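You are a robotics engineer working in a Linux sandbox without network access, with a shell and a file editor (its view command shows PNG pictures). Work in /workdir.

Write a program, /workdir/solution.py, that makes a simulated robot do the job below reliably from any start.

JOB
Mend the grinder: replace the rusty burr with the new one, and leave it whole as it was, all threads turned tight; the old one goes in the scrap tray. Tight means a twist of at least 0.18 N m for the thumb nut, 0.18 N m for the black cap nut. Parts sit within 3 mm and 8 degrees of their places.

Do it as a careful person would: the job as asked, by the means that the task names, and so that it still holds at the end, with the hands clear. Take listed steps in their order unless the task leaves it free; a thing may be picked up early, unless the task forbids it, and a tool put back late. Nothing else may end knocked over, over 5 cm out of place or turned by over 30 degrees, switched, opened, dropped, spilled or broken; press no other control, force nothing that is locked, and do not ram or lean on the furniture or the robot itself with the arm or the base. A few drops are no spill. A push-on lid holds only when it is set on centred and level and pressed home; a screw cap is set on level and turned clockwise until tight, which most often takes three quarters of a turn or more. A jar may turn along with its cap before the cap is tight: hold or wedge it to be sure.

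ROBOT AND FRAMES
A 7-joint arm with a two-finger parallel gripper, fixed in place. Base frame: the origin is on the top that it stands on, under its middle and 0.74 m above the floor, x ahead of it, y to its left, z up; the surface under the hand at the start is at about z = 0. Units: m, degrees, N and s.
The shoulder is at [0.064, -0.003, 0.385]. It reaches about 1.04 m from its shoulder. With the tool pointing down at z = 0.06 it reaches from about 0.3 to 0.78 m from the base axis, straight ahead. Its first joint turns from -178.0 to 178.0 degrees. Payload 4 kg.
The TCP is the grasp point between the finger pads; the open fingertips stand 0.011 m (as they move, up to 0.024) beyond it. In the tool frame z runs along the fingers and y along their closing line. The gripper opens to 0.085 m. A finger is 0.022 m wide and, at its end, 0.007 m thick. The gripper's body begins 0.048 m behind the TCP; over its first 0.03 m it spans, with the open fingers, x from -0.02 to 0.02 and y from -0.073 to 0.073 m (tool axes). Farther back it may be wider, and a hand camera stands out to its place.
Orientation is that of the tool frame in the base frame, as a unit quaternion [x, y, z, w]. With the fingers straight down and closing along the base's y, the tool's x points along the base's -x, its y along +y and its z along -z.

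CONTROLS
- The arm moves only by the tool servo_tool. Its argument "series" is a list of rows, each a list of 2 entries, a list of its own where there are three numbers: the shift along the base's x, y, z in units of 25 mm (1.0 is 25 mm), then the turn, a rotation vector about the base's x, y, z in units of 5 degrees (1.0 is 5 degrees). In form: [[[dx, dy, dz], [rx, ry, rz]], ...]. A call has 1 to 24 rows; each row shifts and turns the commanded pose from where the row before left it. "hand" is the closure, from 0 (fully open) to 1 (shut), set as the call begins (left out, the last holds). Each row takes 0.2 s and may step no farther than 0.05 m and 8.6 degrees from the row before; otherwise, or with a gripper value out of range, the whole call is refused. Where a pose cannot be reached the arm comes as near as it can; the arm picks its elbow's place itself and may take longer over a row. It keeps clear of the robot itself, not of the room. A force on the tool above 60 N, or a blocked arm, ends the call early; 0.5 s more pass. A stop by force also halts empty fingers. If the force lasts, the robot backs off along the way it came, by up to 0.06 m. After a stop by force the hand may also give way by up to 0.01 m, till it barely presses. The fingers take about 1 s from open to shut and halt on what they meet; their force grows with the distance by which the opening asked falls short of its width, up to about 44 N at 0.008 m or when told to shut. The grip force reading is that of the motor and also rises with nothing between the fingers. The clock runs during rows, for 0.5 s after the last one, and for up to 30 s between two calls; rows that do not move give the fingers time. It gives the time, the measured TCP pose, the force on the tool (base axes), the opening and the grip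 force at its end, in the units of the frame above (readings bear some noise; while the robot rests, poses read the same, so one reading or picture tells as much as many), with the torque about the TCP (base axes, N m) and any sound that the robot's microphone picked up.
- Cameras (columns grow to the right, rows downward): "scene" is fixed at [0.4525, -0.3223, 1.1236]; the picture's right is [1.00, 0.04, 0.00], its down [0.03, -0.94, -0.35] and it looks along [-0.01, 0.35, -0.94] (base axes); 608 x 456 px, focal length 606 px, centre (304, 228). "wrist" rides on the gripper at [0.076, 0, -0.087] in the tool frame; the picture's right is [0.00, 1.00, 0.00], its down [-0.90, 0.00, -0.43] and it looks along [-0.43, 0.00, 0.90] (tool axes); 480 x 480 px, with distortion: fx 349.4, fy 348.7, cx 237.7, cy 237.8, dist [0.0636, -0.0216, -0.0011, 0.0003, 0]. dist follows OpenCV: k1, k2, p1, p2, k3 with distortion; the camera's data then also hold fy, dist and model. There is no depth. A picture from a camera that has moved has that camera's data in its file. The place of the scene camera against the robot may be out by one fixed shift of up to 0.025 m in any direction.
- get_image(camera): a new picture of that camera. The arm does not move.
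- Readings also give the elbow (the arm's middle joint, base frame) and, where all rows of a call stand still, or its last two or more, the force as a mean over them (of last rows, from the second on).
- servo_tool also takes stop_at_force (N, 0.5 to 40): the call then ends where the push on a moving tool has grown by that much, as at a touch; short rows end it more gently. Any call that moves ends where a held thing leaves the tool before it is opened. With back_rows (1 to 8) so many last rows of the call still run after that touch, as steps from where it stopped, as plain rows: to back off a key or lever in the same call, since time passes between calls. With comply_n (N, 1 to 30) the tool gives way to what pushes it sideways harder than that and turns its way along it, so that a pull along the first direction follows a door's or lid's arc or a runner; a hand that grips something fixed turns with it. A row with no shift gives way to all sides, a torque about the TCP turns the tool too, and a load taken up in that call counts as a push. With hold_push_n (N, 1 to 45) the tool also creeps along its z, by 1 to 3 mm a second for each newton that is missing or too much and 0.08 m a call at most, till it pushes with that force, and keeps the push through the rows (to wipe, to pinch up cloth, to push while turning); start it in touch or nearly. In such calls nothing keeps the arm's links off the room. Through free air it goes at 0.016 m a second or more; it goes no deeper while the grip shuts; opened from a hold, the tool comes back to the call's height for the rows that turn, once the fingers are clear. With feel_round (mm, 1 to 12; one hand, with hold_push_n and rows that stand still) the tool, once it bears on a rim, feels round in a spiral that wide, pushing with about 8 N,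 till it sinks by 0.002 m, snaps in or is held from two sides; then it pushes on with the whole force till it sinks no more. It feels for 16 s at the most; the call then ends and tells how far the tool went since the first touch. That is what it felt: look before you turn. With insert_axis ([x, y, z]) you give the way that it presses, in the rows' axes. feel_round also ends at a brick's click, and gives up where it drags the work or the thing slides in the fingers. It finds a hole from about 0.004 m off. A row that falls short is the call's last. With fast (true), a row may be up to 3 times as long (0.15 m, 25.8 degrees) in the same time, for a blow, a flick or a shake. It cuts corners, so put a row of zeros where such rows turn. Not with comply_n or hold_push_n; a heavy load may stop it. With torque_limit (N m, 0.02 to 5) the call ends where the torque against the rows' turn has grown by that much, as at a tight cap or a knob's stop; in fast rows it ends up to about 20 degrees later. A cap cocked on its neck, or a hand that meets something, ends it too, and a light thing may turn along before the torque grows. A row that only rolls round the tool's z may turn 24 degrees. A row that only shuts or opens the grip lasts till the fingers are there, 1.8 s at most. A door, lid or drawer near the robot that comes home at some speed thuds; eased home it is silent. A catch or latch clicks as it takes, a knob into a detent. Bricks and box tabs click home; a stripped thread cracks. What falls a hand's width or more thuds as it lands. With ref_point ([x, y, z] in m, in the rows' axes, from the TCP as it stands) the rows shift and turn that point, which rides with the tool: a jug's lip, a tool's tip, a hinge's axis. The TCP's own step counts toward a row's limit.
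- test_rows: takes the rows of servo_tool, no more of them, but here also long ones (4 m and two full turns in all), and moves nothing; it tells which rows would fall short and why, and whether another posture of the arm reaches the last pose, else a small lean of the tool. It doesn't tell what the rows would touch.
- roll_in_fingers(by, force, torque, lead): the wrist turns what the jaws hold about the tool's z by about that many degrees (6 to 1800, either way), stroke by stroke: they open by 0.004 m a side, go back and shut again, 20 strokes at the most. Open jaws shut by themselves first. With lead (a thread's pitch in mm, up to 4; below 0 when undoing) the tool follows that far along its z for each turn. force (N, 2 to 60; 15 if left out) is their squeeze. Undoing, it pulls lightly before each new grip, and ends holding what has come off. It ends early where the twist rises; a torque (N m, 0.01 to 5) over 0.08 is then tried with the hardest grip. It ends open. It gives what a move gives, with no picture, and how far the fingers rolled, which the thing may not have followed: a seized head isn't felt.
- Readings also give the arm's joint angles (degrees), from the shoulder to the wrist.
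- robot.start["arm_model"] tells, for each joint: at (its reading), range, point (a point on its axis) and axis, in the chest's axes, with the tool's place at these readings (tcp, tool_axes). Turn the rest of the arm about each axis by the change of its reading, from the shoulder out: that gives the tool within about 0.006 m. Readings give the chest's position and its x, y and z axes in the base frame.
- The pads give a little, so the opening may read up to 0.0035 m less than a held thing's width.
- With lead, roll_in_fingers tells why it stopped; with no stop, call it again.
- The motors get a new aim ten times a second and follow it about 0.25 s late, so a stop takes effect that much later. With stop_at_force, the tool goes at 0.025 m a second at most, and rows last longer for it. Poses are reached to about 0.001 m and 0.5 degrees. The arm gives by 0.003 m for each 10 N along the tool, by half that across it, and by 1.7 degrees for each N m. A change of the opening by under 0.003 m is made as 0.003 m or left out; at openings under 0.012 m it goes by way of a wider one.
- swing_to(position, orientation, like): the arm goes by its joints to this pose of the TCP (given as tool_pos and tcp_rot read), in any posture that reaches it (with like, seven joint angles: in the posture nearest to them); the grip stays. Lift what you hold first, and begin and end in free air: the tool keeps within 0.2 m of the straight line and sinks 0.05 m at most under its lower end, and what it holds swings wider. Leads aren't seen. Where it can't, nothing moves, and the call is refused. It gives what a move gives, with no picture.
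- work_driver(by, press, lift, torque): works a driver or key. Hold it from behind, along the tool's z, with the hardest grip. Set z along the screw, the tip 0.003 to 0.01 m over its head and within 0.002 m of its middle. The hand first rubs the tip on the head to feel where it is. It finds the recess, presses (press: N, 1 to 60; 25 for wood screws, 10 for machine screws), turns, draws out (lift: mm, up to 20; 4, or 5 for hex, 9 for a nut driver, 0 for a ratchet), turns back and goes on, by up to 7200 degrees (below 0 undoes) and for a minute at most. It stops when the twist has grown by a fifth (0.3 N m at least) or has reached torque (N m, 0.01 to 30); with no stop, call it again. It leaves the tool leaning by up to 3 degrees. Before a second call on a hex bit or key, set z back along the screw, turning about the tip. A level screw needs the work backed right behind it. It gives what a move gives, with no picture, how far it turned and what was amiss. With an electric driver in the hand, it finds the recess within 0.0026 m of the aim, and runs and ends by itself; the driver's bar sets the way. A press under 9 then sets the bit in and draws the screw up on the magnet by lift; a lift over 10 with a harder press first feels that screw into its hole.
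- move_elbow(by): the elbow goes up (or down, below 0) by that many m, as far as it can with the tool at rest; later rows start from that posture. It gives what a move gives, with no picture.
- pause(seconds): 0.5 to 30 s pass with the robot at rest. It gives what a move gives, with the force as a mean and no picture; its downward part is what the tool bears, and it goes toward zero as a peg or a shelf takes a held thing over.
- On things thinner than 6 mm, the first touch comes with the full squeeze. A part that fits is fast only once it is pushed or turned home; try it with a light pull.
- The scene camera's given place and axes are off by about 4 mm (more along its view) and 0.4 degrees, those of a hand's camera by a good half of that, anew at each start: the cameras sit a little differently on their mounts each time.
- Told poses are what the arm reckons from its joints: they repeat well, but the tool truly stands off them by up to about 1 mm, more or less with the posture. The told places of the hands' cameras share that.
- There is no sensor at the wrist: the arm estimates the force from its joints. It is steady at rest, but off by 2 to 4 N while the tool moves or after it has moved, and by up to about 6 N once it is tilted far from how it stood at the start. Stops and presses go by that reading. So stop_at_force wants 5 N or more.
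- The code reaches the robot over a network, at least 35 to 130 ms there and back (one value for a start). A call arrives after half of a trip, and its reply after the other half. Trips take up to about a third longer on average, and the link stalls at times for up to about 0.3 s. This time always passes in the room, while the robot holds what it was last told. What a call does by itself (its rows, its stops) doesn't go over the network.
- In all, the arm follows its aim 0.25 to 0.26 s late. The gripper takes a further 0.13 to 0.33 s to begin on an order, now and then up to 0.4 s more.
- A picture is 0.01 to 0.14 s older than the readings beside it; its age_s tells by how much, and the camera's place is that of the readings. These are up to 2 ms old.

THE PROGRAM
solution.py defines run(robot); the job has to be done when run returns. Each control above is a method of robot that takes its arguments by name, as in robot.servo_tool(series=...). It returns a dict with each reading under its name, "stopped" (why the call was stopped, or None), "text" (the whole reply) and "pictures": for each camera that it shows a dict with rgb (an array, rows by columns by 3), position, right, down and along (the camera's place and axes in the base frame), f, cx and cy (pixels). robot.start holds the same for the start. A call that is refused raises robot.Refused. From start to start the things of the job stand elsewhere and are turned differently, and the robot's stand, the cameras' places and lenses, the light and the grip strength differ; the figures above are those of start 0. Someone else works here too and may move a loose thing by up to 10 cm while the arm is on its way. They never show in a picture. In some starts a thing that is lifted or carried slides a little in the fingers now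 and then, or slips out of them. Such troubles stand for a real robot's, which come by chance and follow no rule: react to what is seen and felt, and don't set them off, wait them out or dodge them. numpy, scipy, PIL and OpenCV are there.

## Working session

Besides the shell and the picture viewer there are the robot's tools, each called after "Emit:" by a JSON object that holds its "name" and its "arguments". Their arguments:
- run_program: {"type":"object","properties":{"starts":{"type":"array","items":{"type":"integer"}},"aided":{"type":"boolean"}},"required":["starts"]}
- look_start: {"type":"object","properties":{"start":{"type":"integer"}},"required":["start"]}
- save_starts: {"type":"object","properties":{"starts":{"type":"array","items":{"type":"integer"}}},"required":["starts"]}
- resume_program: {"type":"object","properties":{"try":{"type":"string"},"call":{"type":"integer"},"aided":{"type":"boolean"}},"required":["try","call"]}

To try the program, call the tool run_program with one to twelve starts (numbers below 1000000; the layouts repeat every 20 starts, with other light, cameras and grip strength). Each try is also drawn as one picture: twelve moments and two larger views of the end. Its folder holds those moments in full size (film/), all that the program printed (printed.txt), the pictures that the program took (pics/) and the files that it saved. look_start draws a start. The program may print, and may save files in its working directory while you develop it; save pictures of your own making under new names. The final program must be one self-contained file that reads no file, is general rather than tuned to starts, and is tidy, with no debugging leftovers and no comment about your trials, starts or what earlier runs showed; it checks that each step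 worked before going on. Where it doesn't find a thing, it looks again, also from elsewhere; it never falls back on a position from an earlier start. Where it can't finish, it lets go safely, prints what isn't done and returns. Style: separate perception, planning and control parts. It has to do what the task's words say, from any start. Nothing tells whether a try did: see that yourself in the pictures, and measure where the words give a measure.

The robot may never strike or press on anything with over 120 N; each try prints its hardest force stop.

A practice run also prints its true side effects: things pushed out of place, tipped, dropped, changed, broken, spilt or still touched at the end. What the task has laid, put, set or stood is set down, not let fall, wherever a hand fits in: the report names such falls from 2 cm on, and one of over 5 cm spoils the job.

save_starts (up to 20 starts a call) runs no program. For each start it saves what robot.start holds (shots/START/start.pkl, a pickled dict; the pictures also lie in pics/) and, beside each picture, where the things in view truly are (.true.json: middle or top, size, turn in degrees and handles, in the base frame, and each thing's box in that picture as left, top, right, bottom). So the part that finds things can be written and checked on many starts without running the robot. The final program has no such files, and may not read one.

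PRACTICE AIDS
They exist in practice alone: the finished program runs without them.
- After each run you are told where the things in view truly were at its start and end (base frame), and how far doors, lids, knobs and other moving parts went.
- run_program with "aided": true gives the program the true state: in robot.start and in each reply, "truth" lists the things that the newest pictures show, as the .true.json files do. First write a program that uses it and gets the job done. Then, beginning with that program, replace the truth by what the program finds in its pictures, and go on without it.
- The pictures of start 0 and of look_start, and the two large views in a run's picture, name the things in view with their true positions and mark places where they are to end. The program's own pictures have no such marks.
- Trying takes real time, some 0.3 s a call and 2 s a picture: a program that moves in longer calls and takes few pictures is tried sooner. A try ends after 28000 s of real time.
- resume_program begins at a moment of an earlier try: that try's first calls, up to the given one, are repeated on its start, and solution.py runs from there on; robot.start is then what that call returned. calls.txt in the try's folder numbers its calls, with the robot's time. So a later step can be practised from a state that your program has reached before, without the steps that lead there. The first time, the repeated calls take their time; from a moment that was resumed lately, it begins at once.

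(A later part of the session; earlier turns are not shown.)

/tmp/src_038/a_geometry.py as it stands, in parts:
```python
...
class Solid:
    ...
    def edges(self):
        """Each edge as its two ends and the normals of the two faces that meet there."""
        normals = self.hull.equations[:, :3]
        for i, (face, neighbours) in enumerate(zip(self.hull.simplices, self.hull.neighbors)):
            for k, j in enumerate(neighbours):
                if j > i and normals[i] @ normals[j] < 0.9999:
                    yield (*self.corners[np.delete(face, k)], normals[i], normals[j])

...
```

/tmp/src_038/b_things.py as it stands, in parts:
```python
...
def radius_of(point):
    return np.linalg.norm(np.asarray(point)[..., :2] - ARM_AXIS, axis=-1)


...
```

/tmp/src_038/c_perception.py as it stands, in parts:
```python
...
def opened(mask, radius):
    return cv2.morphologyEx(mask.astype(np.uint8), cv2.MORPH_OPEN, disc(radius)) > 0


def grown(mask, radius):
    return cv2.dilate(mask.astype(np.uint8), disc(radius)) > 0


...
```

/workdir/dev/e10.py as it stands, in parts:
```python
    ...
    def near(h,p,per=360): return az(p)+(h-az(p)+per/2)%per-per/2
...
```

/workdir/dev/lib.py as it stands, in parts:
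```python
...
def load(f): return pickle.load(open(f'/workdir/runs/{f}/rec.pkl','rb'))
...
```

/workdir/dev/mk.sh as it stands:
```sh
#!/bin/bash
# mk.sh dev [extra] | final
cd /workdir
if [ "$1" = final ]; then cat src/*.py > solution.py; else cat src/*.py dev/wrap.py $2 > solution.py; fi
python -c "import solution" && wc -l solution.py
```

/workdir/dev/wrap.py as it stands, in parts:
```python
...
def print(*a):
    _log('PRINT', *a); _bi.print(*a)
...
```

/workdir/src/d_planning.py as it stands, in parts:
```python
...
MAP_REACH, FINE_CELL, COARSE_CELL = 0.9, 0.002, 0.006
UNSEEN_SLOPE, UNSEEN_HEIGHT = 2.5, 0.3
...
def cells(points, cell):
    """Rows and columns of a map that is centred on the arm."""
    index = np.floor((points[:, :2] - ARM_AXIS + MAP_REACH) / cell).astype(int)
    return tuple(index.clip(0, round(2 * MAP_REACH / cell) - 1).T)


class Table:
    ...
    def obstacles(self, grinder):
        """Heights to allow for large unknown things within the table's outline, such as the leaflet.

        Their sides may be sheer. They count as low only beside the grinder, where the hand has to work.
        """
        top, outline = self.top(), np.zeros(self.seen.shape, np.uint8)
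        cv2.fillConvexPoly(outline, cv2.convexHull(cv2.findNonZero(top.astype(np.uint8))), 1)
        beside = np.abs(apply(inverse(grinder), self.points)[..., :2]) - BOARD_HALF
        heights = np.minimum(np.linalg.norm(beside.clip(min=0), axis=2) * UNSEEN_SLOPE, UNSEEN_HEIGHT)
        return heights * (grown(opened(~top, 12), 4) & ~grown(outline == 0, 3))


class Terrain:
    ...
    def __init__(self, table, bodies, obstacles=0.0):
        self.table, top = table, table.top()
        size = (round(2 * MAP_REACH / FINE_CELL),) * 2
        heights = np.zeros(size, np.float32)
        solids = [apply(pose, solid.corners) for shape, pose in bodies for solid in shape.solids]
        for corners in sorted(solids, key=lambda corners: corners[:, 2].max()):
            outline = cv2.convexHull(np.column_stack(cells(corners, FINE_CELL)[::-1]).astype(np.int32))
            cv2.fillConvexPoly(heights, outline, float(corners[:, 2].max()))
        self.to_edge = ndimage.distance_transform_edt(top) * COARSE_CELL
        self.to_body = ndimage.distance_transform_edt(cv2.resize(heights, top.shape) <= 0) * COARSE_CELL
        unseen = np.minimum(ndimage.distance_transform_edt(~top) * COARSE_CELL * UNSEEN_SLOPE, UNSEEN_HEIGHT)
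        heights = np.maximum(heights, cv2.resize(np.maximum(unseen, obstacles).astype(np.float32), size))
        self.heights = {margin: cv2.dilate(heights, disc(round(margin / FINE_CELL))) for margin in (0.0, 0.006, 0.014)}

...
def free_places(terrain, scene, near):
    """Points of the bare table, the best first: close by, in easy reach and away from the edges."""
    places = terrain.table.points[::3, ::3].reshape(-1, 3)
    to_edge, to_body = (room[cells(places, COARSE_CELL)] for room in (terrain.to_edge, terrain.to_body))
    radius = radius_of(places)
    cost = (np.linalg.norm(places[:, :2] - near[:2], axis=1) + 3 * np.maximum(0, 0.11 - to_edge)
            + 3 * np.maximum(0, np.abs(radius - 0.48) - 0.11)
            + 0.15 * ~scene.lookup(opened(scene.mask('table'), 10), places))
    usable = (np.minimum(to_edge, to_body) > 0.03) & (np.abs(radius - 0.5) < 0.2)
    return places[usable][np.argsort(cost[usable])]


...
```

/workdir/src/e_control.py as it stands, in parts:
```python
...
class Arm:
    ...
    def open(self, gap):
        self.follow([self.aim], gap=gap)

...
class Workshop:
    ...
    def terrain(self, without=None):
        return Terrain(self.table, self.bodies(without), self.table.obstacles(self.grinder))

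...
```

```bash
cd /workdir; python - <<'E'
import re
p='src/d_planning.py'
s=open(p).read()
s=s.replace("return heights * (grown(opened(~top, 12), 4) & ~grown(outline == 0, 3))","return heights * grown(opened(~top, 12) & ~grown(outline == 0, 4), 4)")
open(p,'w').write(s)
E
python dev/t41.py; sed -n 1,60p src/c_perception.py
```

```text
0 [ 0.23 -0.04] worst at [-0.21  0.04  0.27] 0.015 [22, 2, 22, 21, 21, 2, 22, 21] 
1 [ 0.23 -0.04] worst at [-0.15  0.04  0.27] 0.008 [21, 2, 21, 21, 22, 2, 21, 21] 
2 [ 0.18 -0.04] worst at [-0.15  0.04  0.27] 0.007 [21, 2, 21, 21, 22, 2, 21, 21] 
3 [ 0.23 -0.04] worst at [-0.21  0.04  0.27] 0.007 [21, 2, 21, 21, 21, 2, 21, 21] 
4 [ 0.17 -0.04] worst at [-0.21  0.04  0.27] 0.008 [22, 2, 22, 21, 21, 2, 22, 21] 
5 [ 0.23 -0.01] worst at [ 0.21 -0.1   0.  ] 0.008 [22, 2, 22, 22, 22, 1, 22, 22] 
6 [ 0.2  -0.04] worst at [-0.21  0.04  0.27] 0.008 [22, 2, 22, 22, 22, 1, 22, 21] 
7 [ 0.21 -0.04] worst at [-0.21  0.04  0.27] 0.008 [21, 2, 21, 21, 22, 2, 21, 21] 
8 [ 0.18 -0.04] worst at [-0.21  0.04  0.27] 0.008 [21, 2, 21, 22, 21, 2, 21, 22] 
9 [ 0.2  -0.04] worst at [-0.11  0.04  0.27] 0.008 [21, 2, 21, 21, 22, 2, 21, 21] 
10 [ 0.21 -0.04] worst at [-0.21  0.04  0.27] 0.008 [22, 2, 22, 21, 21, 2, 22, 21] 
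11 [ 0.22 -0.04] worst at [-0.13  0.04  0.27] 0.008 [21, 2, 21, 21, 22, 2, 21, 21] 
12 [ 0.21 -0.04] worst at [-0.21  0.04  0.27] 0.008 [21, 2, 21, 22, 21, 2, 21, 21] 
13 [0.22 0.08] worst at [ 0.21 -0.05  0.08] 0.008 [21, 2, 21, 21, 21, 2, 21, 21] 
14 [ 0.22 -0.04] worst at [-0.21  0.04  0.27] 0.008 [22, 2, 22, 22, 22, 1, 22, 22] 
15 [ 0.22 -0.04] worst at [-0.1   0.04  0.27] 0.009 [21, 2, 21, 21, 22, 1, 21, 22] 
16 [ 0.22 -0.04] worst at [-0.06  0.04  0.27] 0.008 [22, 2, 22, 21, 21, 2, 22, 22] 
17 [ 0.23 -0.04] worst at [-0.21  0.04  0.27] 0.008 [22, 2, 22, 22, 22, 1, 22, 21] 
18 [ 0.22 -0.04] worst at [-0.08  0.04  0.27] 0.008 [21, 2, 21, 21, 22, 2, 21, 21] 
19 [ 0.21 -0.04] worst at [-0.21  0.04  0.27] 0.008 [21, 2, 21, 21, 22, 2, 21, 21] 


# ======================================================================================
# Perception
# ======================================================================================

# How far a pose may be off before a fit: along and about x, y and z.
ON_LEVEL = (0.004, 0.004, 0.0001, 0.1, 0.1, 15)
CROOKED = (0.004, 0.004, 0.004, 10, 10, 10)
ON_POST = (0.0002, 0.0002, 0.004, 0.1, 0.1, 6)
IN_FINGERS = (0.00005, 0.00005, 0.002, 0.1, 0.1, 0.1)
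SHIFTED = (0.0007, 0.0005, 0.003, 2, 3, 3)

DOUBT = 0.1     # a score this close to the one that is believed does not settle the matter


class View:
    """A picture with its camera. `gap` is the finger gap if the hand's camera took it."""

    def __init__(self, picture, tint=None, gap=None):
        rgb = picture['rgb'].astype(np.float32)
        self.size = np.array(rgb.shape[1::-1])
        self.focal = np.array([picture['f'], picture.get('fy', picture['f'])])
        self.middle = np.array([picture['cx'], picture['cy']])
        self.distortion = np.array(picture.get('dist', np.zeros(5)), float)
        axes = np.column_stack([picture['right'], picture['down'], picture['along']])
        self.pose = shift(*picture['position']) @ turn(*Rotation.from_matrix(axes).as_rotvec(degrees=True))
        self.tool = None if gap is None else self.pose @ inverse(CAMERA_MOUNT)
        self.hand = [] if gap is None else [(fingers(gap), self.tool)]
        self.light = cv2.GaussianBlur((rgb / 255) ** 2.2, (0, 0), 0.7)
        logs = np.log(cv2.GaussianBlur(rgb, (0, 0), 1.0) + 8)
        across, down = (cv2.Sobel(logs, cv2.CV_32F, *order) / 8 for order in ((1, 0), (0, 1)))
        self.slopes = np.dstack([(a * b).mean(axis=2) for a, b in ((across, across), (across, down), (down, down))])
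        self.chroma, self.level = logs[..., [0, 2]] - logs[..., [1]], logs.max(axis=2)
        if tint is None:
            tint = np.median(self.chroma[self.level > np.percentile(self.level, 60)], axis=0)
        self._balance(tint)
        self.move_camera(self.pose)

    def move_camera(self, pose):
        self.pose = pose
        self.hand_mask = self.silhouette(self.hand, grow=8)

    def add_to_hand(self, shape, held):
        self.hand.append((shape, self.tool @ held))
        self.move_camera(self.pose)

    def balance_on(self, points):
        """Take the table's colour from these points, most of which show it."""
        pixels = np.round(self.project(points)).astype(int).clip(0, self.size - 1)
        self._balance(np.median(self.chroma[pixels[:, 1], pixels[:, 0]], axis=0))

    def _balance(self, tint):
        """Colours are log ratios against the table, which cancels the camera's cast and exposure."""
        plain = self.level > np.percentile(self.level, 80)
        for tolerance in (0.08, 0.05, 0.03):
            near = (np.linalg.norm(self.chroma - tint, axis=2) < tolerance) & (self.level > np.median(self.level) - 0.3)
            if near.mean() > 0.05:
                plain, tint = near, np.median(self.chroma[near], axis=0)
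        self.tint = tint
```

```bash
cd /workdir; python - <<'E'
p='src/d_planning.py'
s=open(p).read()
s=s.replace("""        unseen = np.minimum(ndimage.distance_transform_edt(~top) * COARSE_CELL * UNSEEN_SLOPE, UNSEEN_HEIGHT)
        heights = np.maximum(heights, cv2.resize(np.maximum(unseen, obstacles).astype(np.float32), size))
""","""        self.to_obstacle = ndimage.distance_transform_edt(obstacles * ~top <= 0) * COARSE_CELL
        unseen = np.minimum(ndimage.distance_transform_edt(~top) * COARSE_CELL * UNSEEN_SLOPE, UNSEEN_HEIGHT)
        heights = np.maximum(heights, cv2.resize(np.maximum(unseen, obstacles).astype(np.float32), size))
""")
s=s.replace('''    """Points of the bare table, the best first: close by, in easy reach and away from the edges."""
    places = terrain.table.points[::3, ::3].reshape(-1, 3)
    to_edge, to_body = (room[cells(places, COARSE_CELL)] for room in (terrain.to_edge, terrain.to_body))
    radius = radius_of(places)
    cost = (np.linalg.norm(places[:, :2] - near[:2], axis=1) + 3 * np.maximum(0, 0.11 - to_edge)
            + 3 * np.maximum(0, np.abs(radius - 0.48) - 0.11)
''','''    """Points of the bare table, the best first: close by, in easy reach and away from edges and obstacles."""
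    places = terrain.table.points[::3, ::3].reshape(-1, 3)
    to_edge, to_body, to_obstacle = (room[cells(places, COARSE_CELL)]
                                     for room in (terrain.to_edge, terrain.to_body, terrain.to_obstacle))
    radius = radius_of(places)
    cost = (np.linalg.norm(places[:, :2] - near[:2], axis=1) + 3 * np.maximum(0, 0.11 - to_edge)
            + 3 * np.maximum(0, np.abs(radius - 0.48) - 0.11) + 1.5 * np.maximum(0, 0.18 - to_obstacle)
''')
open(p,'w').write(s)
E
(python dev/t42.py 0 1 2 3 4 5 6 7 8 9 > /tmp/o1.txt 2>&1 &  python dev/t42.py 10 11 12 13 14 15 16 17 18 19 > /tmp/o2.txt 2>&1; wait); cat /tmp/o1.txt /tmp/o2.txt
```

```text
0 peak 0.251 (park hopper) stretch 0.672 (to new burr) clear 47 (park hopper) high 0 [[-1,-12],[12,14],[6,-12],[14,-12],[17,0],[6,22]]
1 peak 0.251 (park hopper) stretch 0.606 (to left thumb nut) clear 40 (fit crank) high 0 [[2,-13],[7,15],[18,0],[17,-7],[17,7],[40,-13]]
2 peak 0.251 (park hopper) stretch 0.655 (to new burr) clear 60 (to cap nut) high 0 [[7,-13],[14,13],[14,-14],[22,-14],[29,-14],[40,-7]]
3 peak 0.251 (park hopper) stretch 0.674 (to left thumb nut) clear 60 (to cap nut) high 0 [[16,-2],[12,-17],[22,3],[23,-4],[23,-11],[32,-17]]
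4 peak 0.251 (park hopper) stretch 0.650 (to new burr) clear 37 (fit hopper) high 0 [[1,-12],[4,-19],[17,1],[-3,-17],[17,-6],[19,13]]
5 peak 0.381 (park hopper) stretch 0.703 (park hopper) clear 33 (fit hopper) high 2 [[0,-12],[7,-12],[-7,-12],[-14,-12],[7,11],[9,20]]
6 peak 0.251 (park hopper) stretch 0.688 (to new burr) clear 53 (fit right thumb nut) high 0 [[-4,-13],[8,-12],[-11,-13],[-16,0],[7,12],[16,16]]
7 peak 0.251 (park hopper) stretch 0.643 (to right thumb nut) clear 60 (to cap nut) high 0 [[2,-13],[5,-20],[17,-11],[-5,-13],[24,-13],[40,-7]]
8 peak 0.251 (fit hopper) stretch 0.642 (to right thumb nut) clear 60 (to cap nut) high 0 [[1,-13],[8,-15],[18,1],[-6,-13],[22,-13],[37,-15]]
9 peak 0.251 (park hopper) stretch 0.607 (to left thumb nut) clear 48 (fit crank) high 0 [[2,-13],[5,14],[10,-13],[17,0],[17,-7],[26,-14]]
10 peak 0.251 (park hopper) stretch 0.611 (to new burr) clear 34 (fit hopper) high 0 [[1,-12],[4,-20],[17,1],[-3,-18],[17,-7],[13,15]]
11 peak 0.293 (park left thumb nut) stretch 0.649 (to left thumb nut) clear 42 (fit crank) high 0 [[9,-13],[10,15],[16,-13],[11,21],[24,-13],[34,-5]]
12 peak 0.250 (park hopper) stretch 0.593 (to right thumb nut) clear 60 (to cap nut) high 0 [[5,-13],[16,-12],[-3,12],[-15,10],[24,-4],[39,-2]]
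13 peak 0.251 (park hopper) stretch 0.551 (to new burr) clear 60 (to cap nut) high 0 [[-1,-12],[1,-19],[-8,-14],[-17,-5],[17,-8],[-21,-14]]
14 peak 0.385 (fit hopper) stretch 0.699 (park hopper) clear 34 (fit hopper) high 2 [[0,-13],[-7,-15],[7,12],[5,-17],[0,-20],[9,21]]
15 peak 0.385 (park hopper) stretch 0.618 (to collar) clear 52 (park hopper) high 2 [[0,-13],[7,-15],[18,0],[12,12],[21,-15],[12,21]]
16 peak 0.251 (park hopper) stretch 0.672 (to left thumb nut) clear 49 (park left thumb nut) high 0 [[9,12],[11,-15],[20,3],[9,19],[20,10],[27,-17]]
17 peak 0.311 (park hopper) stretch 0.670 (park hopper) clear 39 (fit hopper) high 2 [[0,-13],[-7,-15],[7,14],[-13,-18],[13,-13],[11,23]]
18 peak 0.318 (park hopper) stretch 0.673 (to left thumb nut) clear 45 (park hopper) high 2 [[9,12],[15,11],[18,-4],[11,-11],[23,1],[11,21]]
19 peak 0.251 (park hopper) stretch 0.680 (to new burr) clear 60 (to cap nut) high 0 [[16,0],[23,2],[22,-5],[22,-13],[29,-4],[33,-13]]
```

View /workdir/v/b.png

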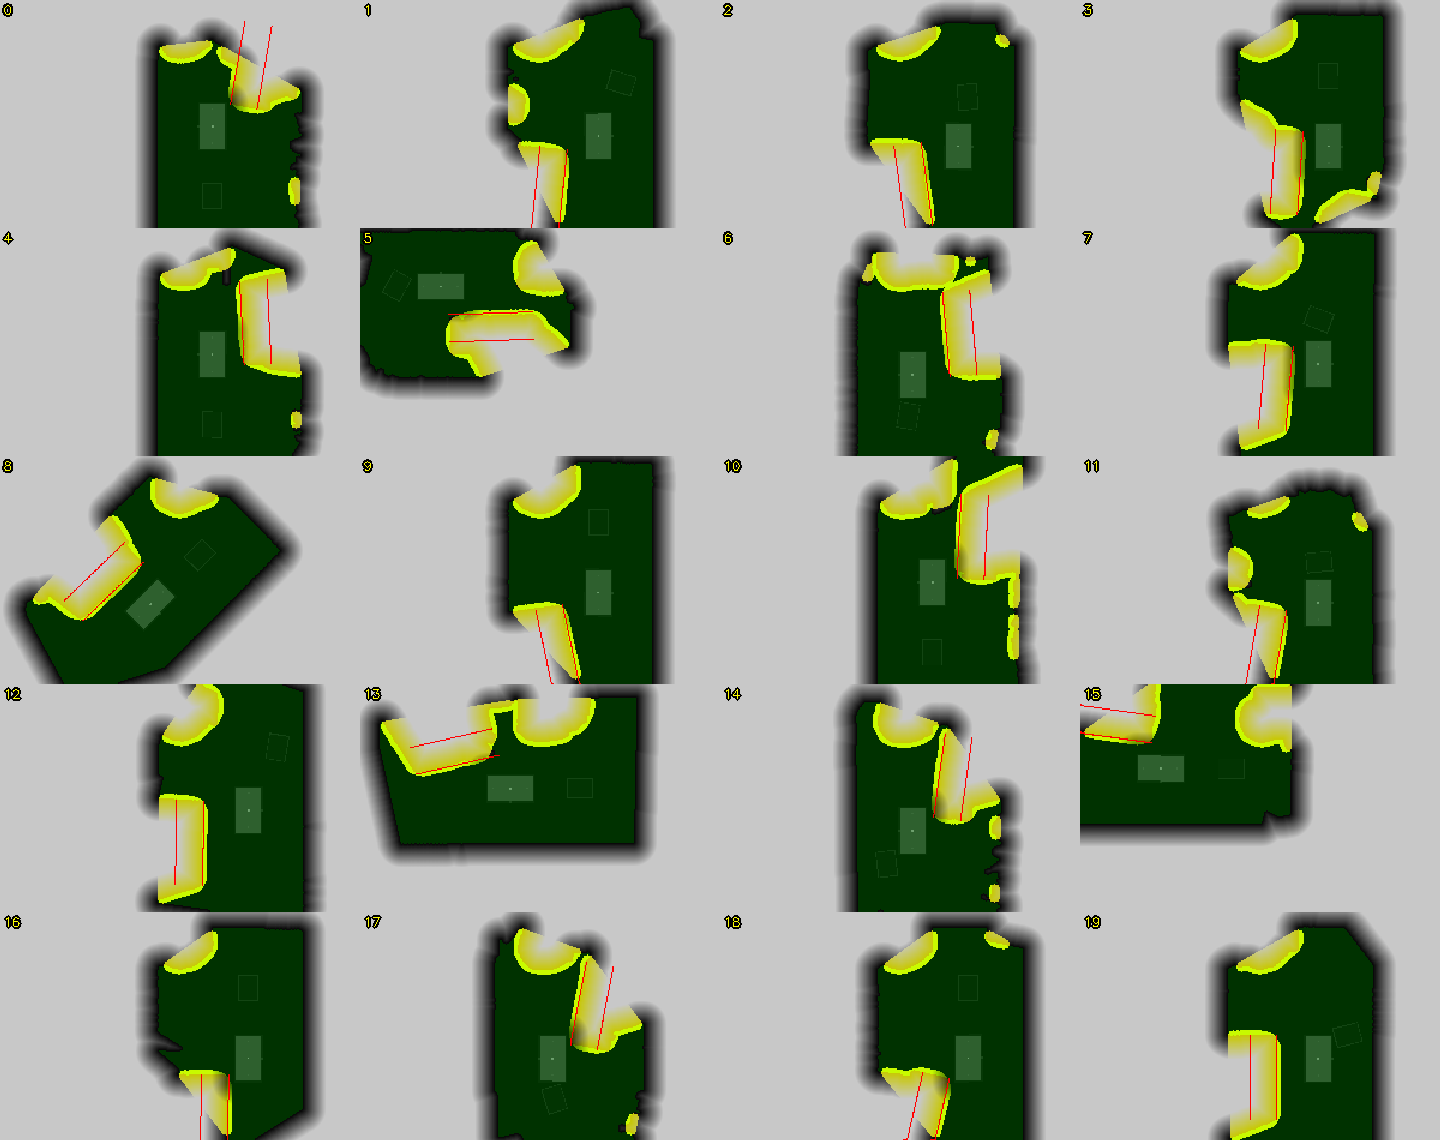

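```bash
cd /workdir; awk 'length>120' src/*.py; dev/mk.sh dev; cp -r src /tmp/src_039
```

```text
1884 solution.py
```

Emit:
{"name": "run_program", "arguments": {"starts": [176,182,175,166,165,174,177,178,173,170,169,164]}}

```text
start 176: the program ran to its end; ended at 1106 s after 443 calls; force stops 0; side effects: none; picture: runs/039_start176/film.png
truly, at the start (base frame, m): new burr middle [0.354, 0.385, 0.018], turned 102.0 degrees; grinder hopper middle [0.55, 0.34, 0.1], turned -180.0 degrees; black collar middle [0.55, 0.34, 0.137], turned 180.0 degrees; grinder crank middle [0.55, 0.296, 0.168], turned -90.0 degrees; thumb nut middle [0.635, 0.34, 0.087], turned -180.0 degrees; thumb nut middle [0.465, 0.34, 0.087], turned -180.0 degrees; black cap nut middle [0.55, 0.34, 0.167], turned -180.0 degrees; rusty burr middle [0.55, 0.34, 0.088], turned -180.0 degrees; bmill scrap top [0.2, 0.34, 0.004], turned 180.0 degrees; scrap tray middle [0.2, 0.34, 0.015], turned 180.0 degrees
truly, at the end (base frame, m): new burr middle [0.55, 0.34, 0.088], turned 90.0 degrees; grinder hopper middle [0.55, 0.34, 0.1], turned 180.0 degrees; black collar middle [0.551, 0.341, 0.137], turned -175.0 degrees; grinder crank middle [0.548, 0.296, 0.168], turned -94.0 degrees; thumb nut middle [0.635, 0.34, 0.087], turned -79.0 degrees; thumb nut middle [0.465, 0.34, 0.087], turned 54.0 degrees; black cap nut middle [0.55, 0.34, 0.167], turned 14.0 degrees; rusty burr middle [0.2, 0.341, 0.022], turned -141.0 degrees; bmill scrap top [0.2, 0.34, 0.004], turned -180.0 degrees; leaflet middle [0.841, 0.142, 0.133], turned 179.0 degrees
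Done: the burr is changed, the threads are tight and the old burr is in the tray.

start 182: the program ran to its end; ended at 1084 s after 442 calls; force stops 0; side effects: none; picture: runs/039_start182/film.png
truly, at the start (base frame, m): new burr middle [0.555, 0.428, 0.018], turned 127.0 degrees; grinder hopper middle [0.55, 0.29, 0.1], turned -180.0 degrees; black collar middle [0.55, 0.29, 0.137], turned 180.0 degrees; grinder crank middle [0.55, 0.246, 0.168], turned -90.0 degrees; thumb nut middle [0.635, 0.29, 0.087], turned -180.0 degrees; thumb nut middle [0.465, 0.29, 0.087], turned -180.0 degrees; black cap nut middle [0.55, 0.29, 0.167], turned -180.0 degrees; rusty burr middle [0.55, 0.29, 0.088], turned -180.0 degrees; bmill scrap top [0.304, 0.336, 0.004], turned 4.0 degrees; scrap tray middle [0.304, 0.336, 0.015], turned 4.0 degrees
truly, at the end (base frame, m): new burr middle [0.55, 0.29, 0.088], turned 90.0 degrees; grinder hopper middle [0.55, 0.29, 0.1], turned -180.0 degrees; black collar middle [0.551, 0.291, 0.137], turned 176.0 degrees; grinder crank middle [0.547, 0.246, 0.168], turned -94.0 degrees; thumb nut middle [0.635, 0.29, 0.087], turned 3.0 degrees; thumb nut middle [0.465, 0.29, 0.087], turned 124.0 degrees; black cap nut middle [0.55, 0.29, 0.167], turned 14.0 degrees; rusty burr middle [0.304, 0.336, 0.022], turned -156.0 degrees; bmill scrap top [0.304, 0.336, 0.004], turned 4.0 degrees; leaflet middle [0.753, 0.037, 0.133], turned -172.0 degrees; scrap tray middle [0.304, 0.336, 0.015], turned 4.0 degrees
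Done: the burr is changed, the threads are tight and the old burr is in the tray.

start 175: the program ran to its end; ended at 1145 s after 484 calls; force stops 0; side effects: none; picture: runs/039_start175/film.png
truly, at the start (base frame, m): new burr middle [0.309, -0.274, 0.018], turned 93.0 degrees; grinder hopper middle [0.24, -0.5, 0.1], turned 90.0 degrees; black collar middle [0.24, -0.5, 0.137], turned 90.0 degrees; grinder crank middle [0.196, -0.5, 0.168], turned 180.0 degrees; thumb nut middle [0.24, -0.585, 0.087], turned 90.0 degrees; thumb nut middle [0.24, -0.415, 0.087], turned 90.0 degrees; black cap nut middle [0.24, -0.5, 0.167], turned 90.0 degrees; rusty burr middle [0.24, -0.5, 0.088], turned 90.0 degrees; bmill scrap top [0.24, -0.15, 0.004], turned 90.0 degrees; leaflet middle [-0.012, -0.739, 0.133], turned 82.0 degrees
truly, at the end (base frame, m): new burr middle [0.24, -0.5, 0.088], turned 89.0 degrees; grinder hopper middle [0.239, -0.5, 0.1], turned 90.0 degrees; black collar middle [0.241, -0.5, 0.137], turned 94.0 degrees; grinder crank middle [0.196, -0.498, 0.168], turned 177.0 degrees; thumb nut middle [0.24, -0.585, 0.087], turned -87.0 degrees; thumb nut middle [0.24, -0.415, 0.087], turned -121.0 degrees; black cap nut middle [0.24, -0.5, 0.167], turned -61.0 degrees; rusty burr middle [0.255, -0.165, 0.022], turned 139.0 degrees; bmill scrap top [0.24, -0.15, 0.004], turned 90.0 degrees; leaflet middle [-0.012, -0.739, 0.133], turned 82.0 degrees
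Trouble while trying to fit the hopper: it has slid in the fingers.
Trouble while trying to fit the right thumb nut: it is not where it was expected.
Done: the burr is changed, the threads are tight and the old burr is in the tray.

start 166: the program ran to its end; ended at 1060 s after 445 calls; force stops 0; side effects: none; picture: runs/039_start166/film.png
truly, at the start (base frame, m): new burr middle [0.576, -0.114, 0.018], turned 126.0 degrees; grinder hopper middle [0.55, 0.06, 0.1], turned 0.0 degrees; black collar middle [0.55, 0.06, 0.137], turned 0.0 degrees; grinder crank middle [0.55, 0.104, 0.168], turned 90.0 degrees; thumb nut middle [0.465, 0.06, 0.087], turned 0.0 degrees; thumb nut middle [0.635, 0.06, 0.087], turned 0.0 degrees; black cap nut middle [0.55, 0.06, 0.167], turned 0.0 degrees; rusty burr middle [0.55, 0.06, 0.088], turned 0.0 degrees; bmill scrap top [0.758, 0.039, 0.004], turned 170.0 degrees; leaflet middle [0.341, 0.325, 0.133], turned 5.0 degrees; scrap tray middle [0.758, 0.039, 0.015], turned 170.0 degrees
truly, at the end (base frame, m): new burr middle [0.55, 0.06, 0.088], turned 179.0 degrees; grinder hopper middle [0.55, 0.059, 0.1], turned 0.0 degrees; black collar middle [0.549, 0.059, 0.137], turned -86.0 degrees; grinder crank middle [0.552, 0.103, 0.168], turned 87.0 degrees; thumb nut middle [0.465, 0.06, 0.087], turned -148.0 degrees; thumb nut middle [0.635, 0.06, 0.087], turned -164.0 degrees; black cap nut middle [0.55, 0.06, 0.167], turned -142.0 degrees; rusty burr middle [0.759, 0.039, 0.022], turned -11.0 degrees; bmill scrap top [0.758, 0.039, 0.004], turned 170.0 degrees; scrap tray middle [0.758, 0.039, 0.015], turned 170.0 degrees; leaflet middle [0.341, 0.325, 0.133], turned 5.0 degrees
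Done: the burr is changed, the threads are tight and the old burr is in the tray.

start 165: the program ran to its end; ended at 1118 s after 452 calls; force stops 0; side effects: none; picture: runs/039_start165/film.png
truly, at the start (base frame, m): new burr middle [0.232, -0.681, 0.018], turned 141.0 degrees; grinder hopper middle [0.11, -0.5, 0.1], turned -90.0 degrees; black collar middle [0.11, -0.5, 0.137], turned -90.0 degrees; grinder crank middle [0.154, -0.5, 0.168], turned 0.0 degrees; thumb nut middle [0.11, -0.415, 0.087], turned -90.0 degrees; thumb nut middle [0.11, -0.585, 0.087], turned -90.0 degrees; black cap nut middle [0.11, -0.5, 0.167], turned -90.0 degrees; rusty burr middle [0.11, -0.5, 0.088], turned -90.0 degrees; bmill scrap top [0.105, -0.718, 0.004], turned 151.0 degrees; leaflet middle [0.341, -0.244, 0.133], turned -88.0 degrees
truly, at the end (base frame, m): new burr middle [0.11, -0.5, 0.088], turned 180.0 degrees; grinder hopper middle [0.11, -0.5, 0.1], turned -90.0 degrees; black collar middle [0.109, -0.5, 0.137], turned 82.0 degrees; grinder crank middle [0.154, -0.502, 0.168], turned -3.0 degrees; thumb nut middle [0.11, -0.415, 0.087], turned 102.0 degrees; thumb nut middle [0.11, -0.585, 0.087], turned 128.0 degrees; black cap nut middle [0.11, -0.5, 0.167], turned 122.0 degrees; rusty burr middle [0.105, -0.718, 0.022], turned -86.0 degrees; bmill scrap top [0.105, -0.718, 0.004], turned 151.0 degrees; scrap tray middle [0.105, -0.718, 0.015], turned 151.0 degrees; leaflet middle [0.341, -0.244, 0.133], turned -88.0 degrees
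Done: the burr is changed, the threads are tight and the old burr is in the tray.

start 174: the program ran to its end; ended at 1134 s after 469 calls; force stops 0; side effects: none; picture: runs/039_start174/film.png
truly, at the start (base frame, m): new burr middle [0.72, 0.129, 0.018], turned 4.0 degrees; grinder hopper middle [0.55, 0.06, 0.1], turned 0.0 degrees; black collar middle [0.55, 0.06, 0.137], turned 0.0 degrees; grinder crank middle [0.55, 0.104, 0.168], turned 90.0 degrees; thumb nut middle [0.465, 0.06, 0.087], turned 0.0 degrees; thumb nut middle [0.635, 0.06, 0.087], turned 0.0 degrees; black cap nut middle [0.55, 0.06, 0.167], turned 0.0 degrees; rusty burr middle [0.55, 0.06, 0.088], turned 0.0 degrees; bmill scrap top [0.716, -0.069, 0.004], turned -173.0 degrees; leaflet middle [0.29, 0.29, 0.133], turned -8.0 degrees; scrap tray middle [0.716, -0.069, 0.015], turned -173.0 degrees
truly, at the end (base frame, m): new burr middle [0.551, 0.059, 0.088], turned 0.0 degrees; grinder hopper middle [0.549, 0.059, 0.1], turned 0.0 degrees; black collar middle [0.549, 0.059, 0.137], turned 4.0 degrees; grinder crank middle [0.552, 0.103, 0.168], turned 87.0 degrees; thumb nut middle [0.465, 0.06, 0.087], turned -151.0 degrees; thumb nut middle [0.635, 0.06, 0.087], turned 72.0 degrees; black cap nut middle [0.55, 0.06, 0.167], turned -150.0 degrees; rusty burr middle [0.717, -0.069, 0.022], turned -6.0 degrees; bmill scrap top [0.716, -0.069, 0.004], turned -173.0 degrees; scrap tray middle [0.716, -0.069, 0.015], turned -173.0 degrees; leaflet middle [0.29, 0.29, 0.133], turned -8.0 degrees
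Trouble while trying to fit the hopper: it has slid in the fingers.
Done: the burr is changed, the threads are tight and the old burr is in the tray.

start 177: the program ran to its end; ended at 1062 s after 441 calls; force stops 0; side effects: none; picture: runs/039_start177/film.png
truly, at the start (base frame, m): new burr middle [0.634, -0.127, 0.018], turned 138.0 degrees; grinder hopper middle [0.55, 0.06, 0.1], turned 0.0 degrees; black collar middle [0.55, 0.06, 0.137], turned 0.0 degrees; grinder crank middle [0.55, 0.104, 0.168], turned 90.0 degrees; thumb nut middle [0.465, 0.06, 0.087], turned 0.0 degrees; thumb nut middle [0.635, 0.06, 0.087], turned 0.0 degrees; black cap nut middle [0.55, 0.06, 0.167], turned 0.0 degrees; rusty burr middle [0.55, 0.06, 0.088], turned 0.0 degrees; bmill scrap top [0.754, 0.07, 0.004], turned -162.0 degrees; leaflet middle [0.293, 0.284, 0.133], turned -11.0 degrees
truly, at the end (base frame, m): new burr middle [0.55, 0.059, 0.088], turned 180.0 degrees; grinder hopper middle [0.549, 0.059, 0.1], turned 0.0 degrees; black collar middle [0.55, 0.059, 0.137], turned -13.0 degrees; grinder crank middle [0.552, 0.103, 0.168], turned 87.0 degrees; thumb nut middle [0.465, 0.06, 0.087], turned -153.0 degrees; thumb nut middle [0.635, 0.06, 0.087], turned -174.0 degrees; black cap nut middle [0.55, 0.06, 0.167], turned -155.0 degrees; rusty burr middle [0.754, 0.069, 0.022], turned 5.0 degrees; bmill scrap top [0.754, 0.07, 0.004], turned -162.0 degrees; scrap tray middle [0.754, 0.07, 0.015], turned -162.0 degrees; leaflet middle [0.293, 0.284, 0.133], turned -11.0 degrees
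Done: the burr is changed, the threads are tight and the old burr is in the tray.

start 178: the program ran to its end; ended at 1111 s after 477 calls; force stops 0; side effects: none; picture: runs/039_start178/film.png
truly, at the start (base frame, m): new burr middle [0.313, 0.462, 0.018], turned 81.0 degrees; grinder hopper middle [0.55, 0.34, 0.1], turned -180.0 degrees; black collar middle [0.55, 0.34, 0.137], turned 180.0 degrees; grinder crank middle [0.55, 0.296, 0.168], turned -90.0 degrees; thumb nut middle [0.635, 0.34, 0.087], turned -180.0 degrees; thumb nut middle [0.465, 0.34, 0.087], turned -180.0 degrees; black cap nut middle [0.55, 0.34, 0.167], turned -180.0 degrees; rusty burr middle [0.55, 0.34, 0.088], turned -180.0 degrees; bmill scrap top [0.2, 0.34, 0.004], turned 180.0 degrees; scrap tray middle [0.2, 0.34, 0.015], turned 180.0 degrees
truly, at the end (base frame, m): new burr middle [0.55, 0.34, 0.088], turned 90.0 degrees; grinder hopper middle [0.551, 0.34, 0.1], turned 180.0 degrees; black collar middle [0.55, 0.341, 0.137], turned 168.0 degrees; grinder crank middle [0.548, 0.296, 0.168], turned -93.0 degrees; thumb nut middle [0.635, 0.34, 0.087], turned 66.0 degrees; thumb nut middle [0.465, 0.34, 0.087], turned 24.0 degrees; black cap nut middle [0.55, 0.34, 0.167], turned 19.0 degrees; rusty burr middle [0.2, 0.34, 0.022], turned -128.0 degrees; bmill scrap top [0.2, 0.34, 0.004], turned 180.0 degrees; leaflet middle [0.833, 0.104, 0.133], turned 167.0 degrees
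Trouble while trying to fit the hopper: it slipped out of the fingers.
Trouble while trying to fit the crank: it slipped out of the fingers.
Done: the burr is changed, the threads are tight and the old burr is in the tray.

start 173: the program ran to its end; ended at 1020 s after 456 calls; force stops 0; side effects: none; picture: runs/039_start173/film.png
truly, at the start (base frame, m): new burr middle [0.494, 0.004, 0.018], turned 77.0 degrees; grinder hopper middle [0.34, -0.15, 0.1], turned 90.0 degrees; black collar middle [0.34, -0.15, 0.137], turned 90.0 degrees; grinder crank middle [0.296, -0.15, 0.168], turned 180.0 degrees; thumb nut middle [0.34, -0.235, 0.087], turned 90.0 degrees; thumb nut middle [0.34, -0.065, 0.087], turned 90.0 degrees; black cap nut middle [0.34, -0.15, 0.167], turned 90.0 degrees; rusty burr middle [0.34, -0.15, 0.088], turned 90.0 degrees; bmill scrap top [0.34, 0.2, 0.004], turned 90.0 degrees
truly, at the end (base frame, m): new burr middle [0.34, -0.15, 0.088], turned 90.0 degrees; grinder hopper middle [0.339, -0.15, 0.1], turned 90.0 degrees; black collar middle [0.341, -0.15, 0.137], turned 111.0 degrees; grinder crank middle [0.296, -0.146, 0.168], turned 175.0 degrees; thumb nut middle [0.34, -0.235, 0.087], turned 174.0 degrees; thumb nut middle [0.34, -0.065, 0.087], turned 16.0 degrees; black cap nut middle [0.34, -0.15, 0.167], turned -91.0 degrees; rusty burr middle [0.34, 0.2, 0.022], turned 126.0 degrees; bmill scrap top [0.34, 0.2, 0.004], turned 90.0 degrees; leaflet middle [0.128, -0.436, 0.133], turned 103.0 degrees
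Trouble while trying to put the rusty burr in the scrap tray: it slipped out of the fingers.
Done: the burr is changed, the threads are tight and the old burr is in the tray.

start 170: the program ran to its end; ended at 1020 s after 435 calls; force stops 0; side effects: none; picture: runs/039_start170/film.png
truly, at the start (base frame, m): new burr middle [0.617, 0.0, 0.018], turned -57.0 degrees; grinder hopper middle [0.45, 0.16, 0.1], turned 0.0 degrees; black collar middle [0.45, 0.16, 0.137], turned 0.0 degrees; grinder crank middle [0.45, 0.204, 0.168], turned 90.0 degrees; thumb nut middle [0.365, 0.16, 0.087], turned 0.0 degrees; thumb nut middle [0.535, 0.16, 0.087], turned 0.0 degrees; black cap nut middle [0.45, 0.16, 0.167], turned 0.0 degrees; rusty burr middle [0.45, 0.16, 0.088], turned 0.0 degrees; bmill scrap top [0.8, 0.16, 0.004], turned 0.0 degrees; leaflet middle [0.224, 0.39, 0.133], turned -3.0 degrees
truly, at the end (base frame, m): new burr middle [0.451, 0.159, 0.088], turned 0.0 degrees; grinder hopper middle [0.45, 0.16, 0.1], turned 0.0 degrees; black collar middle [0.449, 0.16, 0.137], turned 78.0 degrees; grinder crank middle [0.452, 0.203, 0.168], turned 87.0 degrees; thumb nut middle [0.365, 0.16, 0.087], turned -164.0 degrees; thumb nut middle [0.535, 0.16, 0.087], turned -159.0 degrees; black cap nut middle [0.45, 0.16, 0.167], turned -168.0 degrees; rusty burr middle [0.806, 0.16, 0.022], turned -19.0 degrees; bmill scrap top [0.8, 0.16, 0.004], turned 0.0 degrees; leaflet middle [0.224, 0.39, 0.133], turned -3.0 degrees
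Done: the burr is changed, the threads are tight and the old burr is in the tray.

start 169: the program ran to its end; ended at 1115 s after 466 calls; force stops 0; side effects: none; picture: runs/039_start169/film.png
truly, at the start (base frame, m): new burr middle [0.087, 0.415, 0.018], turned 27.0 degrees; grinder hopper middle [0.5, 0.29, 0.1], turned -180.0 degrees; black collar middle [0.5, 0.29, 0.137], turned 180.0 degrees; grinder crank middle [0.5, 0.246, 0.168], turned -90.0 degrees; thumb nut middle [0.585, 0.29, 0.087], turned -180.0 degrees; thumb nut middle [0.415, 0.29, 0.087], turned -180.0 degrees; black cap nut middle [0.5, 0.29, 0.167], turned -180.0 degrees; rusty burr middle [0.5, 0.29, 0.088], turned -180.0 degrees; bmill scrap top [0.15, 0.29, 0.004], turned 180.0 degrees; scrap tray middle [0.15, 0.29, 0.015], turned 180.0 degrees
truly, at the end (base frame, m): new burr middle [0.5, 0.291, 0.088], turned 1.0 degrees; grinder hopper middle [0.5, 0.29, 0.1], turned 179.0 degrees; black collar middle [0.501, 0.291, 0.137], turned 179.0 degrees; grinder crank middle [0.498, 0.246, 0.168], turned -93.0 degrees; thumb nut middle [0.585, 0.29, 0.087], turned -139.0 degrees; thumb nut middle [0.415, 0.29, 0.087], turned 20.0 degrees; black cap nut middle [0.5, 0.29, 0.167], turned 34.0 degrees; rusty burr middle [0.151, 0.29, 0.022], turned -137.0 degrees; bmill scrap top [0.15, 0.29, 0.004], turned 180.0 degrees; leaflet middle [0.786, 0.06, 0.133], turned -168.0 degrees
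Trouble while trying to fit the new burr: it has slid in the fingers.
Done: the burr is changed, the threads are tight and the old burr is in the tray.

start 164: the program ran to its end; ended at 1048 s after 441 calls; force stops 0; side effects: none; picture: runs/039_start164/film.png
truly, at the start (base frame, m): new burr middle [0.634, -0.017, 0.018], turned -141.0 degrees; grinder hopper middle [0.45, 0.16, 0.1], turned 0.0 degrees; black collar middle [0.45, 0.16, 0.137], turned 0.0 degrees; grinder crank middle [0.45, 0.204, 0.168], turned 90.0 degrees; thumb nut middle [0.365, 0.16, 0.087], turned 0.0 degrees; thumb nut middle [0.535, 0.16, 0.087], turned 0.0 degrees; black cap nut middle [0.45, 0.16, 0.167], turned 0.0 degrees; rusty burr middle [0.45, 0.16, 0.088], turned 0.0 degrees; bmill scrap top [0.8, 0.16, 0.004], turned 0.0 degrees; leaflet middle [0.289, 0.404, 0.133], turned 3.0 degrees
truly, at the end (base frame, m): new burr middle [0.45, 0.159, 0.088], turned -90.0 degrees; grinder hopper middle [0.45, 0.16, 0.1], turned 0.0 degrees; black collar middle [0.45, 0.159, 0.137], turned -5.0 degrees; grinder crank middle [0.453, 0.203, 0.168], turned 86.0 degrees; thumb nut middle [0.365, 0.16, 0.087], turned -167.0 degrees; thumb nut middle [0.535, 0.16, 0.087], turned -148.0 degrees; black cap nut middle [0.45, 0.16, 0.167], turned -158.0 degrees; rusty burr middle [0.77, 0.144, 0.022], turned 11.0 degrees; bmill scrap top [0.8, 0.16, 0.004], turned 0.0 degrees; leaflet middle [0.289, 0.404, 0.133], turned 3.0 degrees
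Done: the burr is changed, the threads are tight and the old burr is in the tray.
```

```bash
cd /workdir; python -c "
import json
d=json.load(open('dev/leaf.json'))
for k in sorted(d,key=int): print(k,d[k]['centre'],d[k]['yaw'])"; cat dev/audit.py
```

```text
0 [0.151, 0.381, 0.133] -10.0
1 [0.764, 0.016, 0.133] 174.0
2 [0.753, 0.037, 0.133] -172.0
3 [0.677, 0.103, 0.133] 176.0
4 [0.289, 0.404, 0.133] 3.0
5 [0.341, -0.244, 0.133] -88.0
6 [0.341, 0.325, 0.133] 5.0
7 [0.611, 0.049, 0.133] 175.0
8 [0.426, -0.403, 0.133] 134.0
9 [0.786, 0.06, 0.133] -168.0
10 [0.224, 0.39, 0.133] -3.0
11 [0.779, 0.0, 0.133] 170.0
12 [0.611, 0.018, 0.133] 179.0
13 [0.128, -0.436, 0.133] 103.0
14 [0.29, 0.29, 0.133] -8.0
15 [-0.012, -0.739, 0.133] 82.0
16 [0.841, 0.142, 0.133] 179.0
17 [0.293, 0.285, 0.133] -11.0
18 [0.833, 0.104, 0.133] 167.0
19 [0.647, -0.013, 0.133] -180.0
# clearance of hand and load from the leaflet (true start pose of the layout) along the commanded paths
exec(open('/workdir/dev/rp.py').read())
from scipy.spatial import cKDTree
import os
if not os.path.exists('/workdir/dev/leaf.json'):
    D=pickle.load(open('/tmp/surveys.pkl','rb')); json.dump({k:d['leaf'] for k,d in D.items()},open('/workdir/dev/leaf.json','w'))
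LEAF=json.load(open('/workdir/dev/leaf.json'))
def leaf_points(lay):
    L=LEAF[str(lay)]; P=shift(*L['centre'][:2])@turn(z=L['yaw'])
    s,u=np.meshgrid(np.linspace(-.21,.21,106),np.linspace(0,1,75)); s,u=s.ravel(),u.ravel()
    return apply(P,np.vstack([np.column_stack([s,-0.0965+0.135*u,0.265*u]),np.column_stack([s,-0.0965+0.193*u,0*u+0.002])]))
SH={'new burr':BURR_SHAPE,'rusty burr':BURR_SHAPE,'hopper':HOPPER.shape,'crank':CRANK.shape,'collar':COLLAR.shape,'cap nut':CAP_NUT.shape,'left thumb nut':THUMB_NUT.shape,'right thumb nut':THUMB_NUT.shape}
def paths_of(run):
    f=f'/workdir/runs/{run}/paths.pkl'
    if os.path.exists(f): return pickle.load(open(f,'rb'))
    rec=calls(run); job=Repair(Replay(rec,10**6)); out=[]; of=Arm.follow
    def follow(self,poses,gap=None,**o):
        out.append((job.shop.robot.i+1,[self.aim]+list(poses),self.gap,job.shop.load and job.shop.load.name,job.shop.held)); return of(self,poses,gap,**o)
    Arm.follow=follow
    try: job.run()
    except Done: pass
    Arm.follow=of
    pickle.dump(out,open(f,'wb')); return out
for run in [r.split('/')[-1] for a in sys.argv[1:] for r in sorted(glob.glob(f'/workdir/runs/{a}*'))]:
    tree=cKDTree(leaf_points(int(run.split('start')[1])%20)); res=[]
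    for n,poses,gap,load,held in paths_of(run):
        pts=hand_points(gap); k=len(pts)
        if load: pts=np.vstack([pts,apply(held,SH[load].points)])
        d=np.array([tree.query(apply(p,pts),distance_upper_bound=0.06)[0] for p in poses]); i,j=np.unravel_index(d.argmin(),d.shape)
        if d.min()<0.06: res.append((d.min(),n,'load '+load if j>=k else 'hand',apply(poses[i],pts[j])))
    print(run,' | '.join(f'{d*1e3:.0f}mm call {n} {w} z{p[2]*1e3:.0f}' for d,n,w,p in sorted(res,key=lambda r:r[0])[:4]),flush=True)
```

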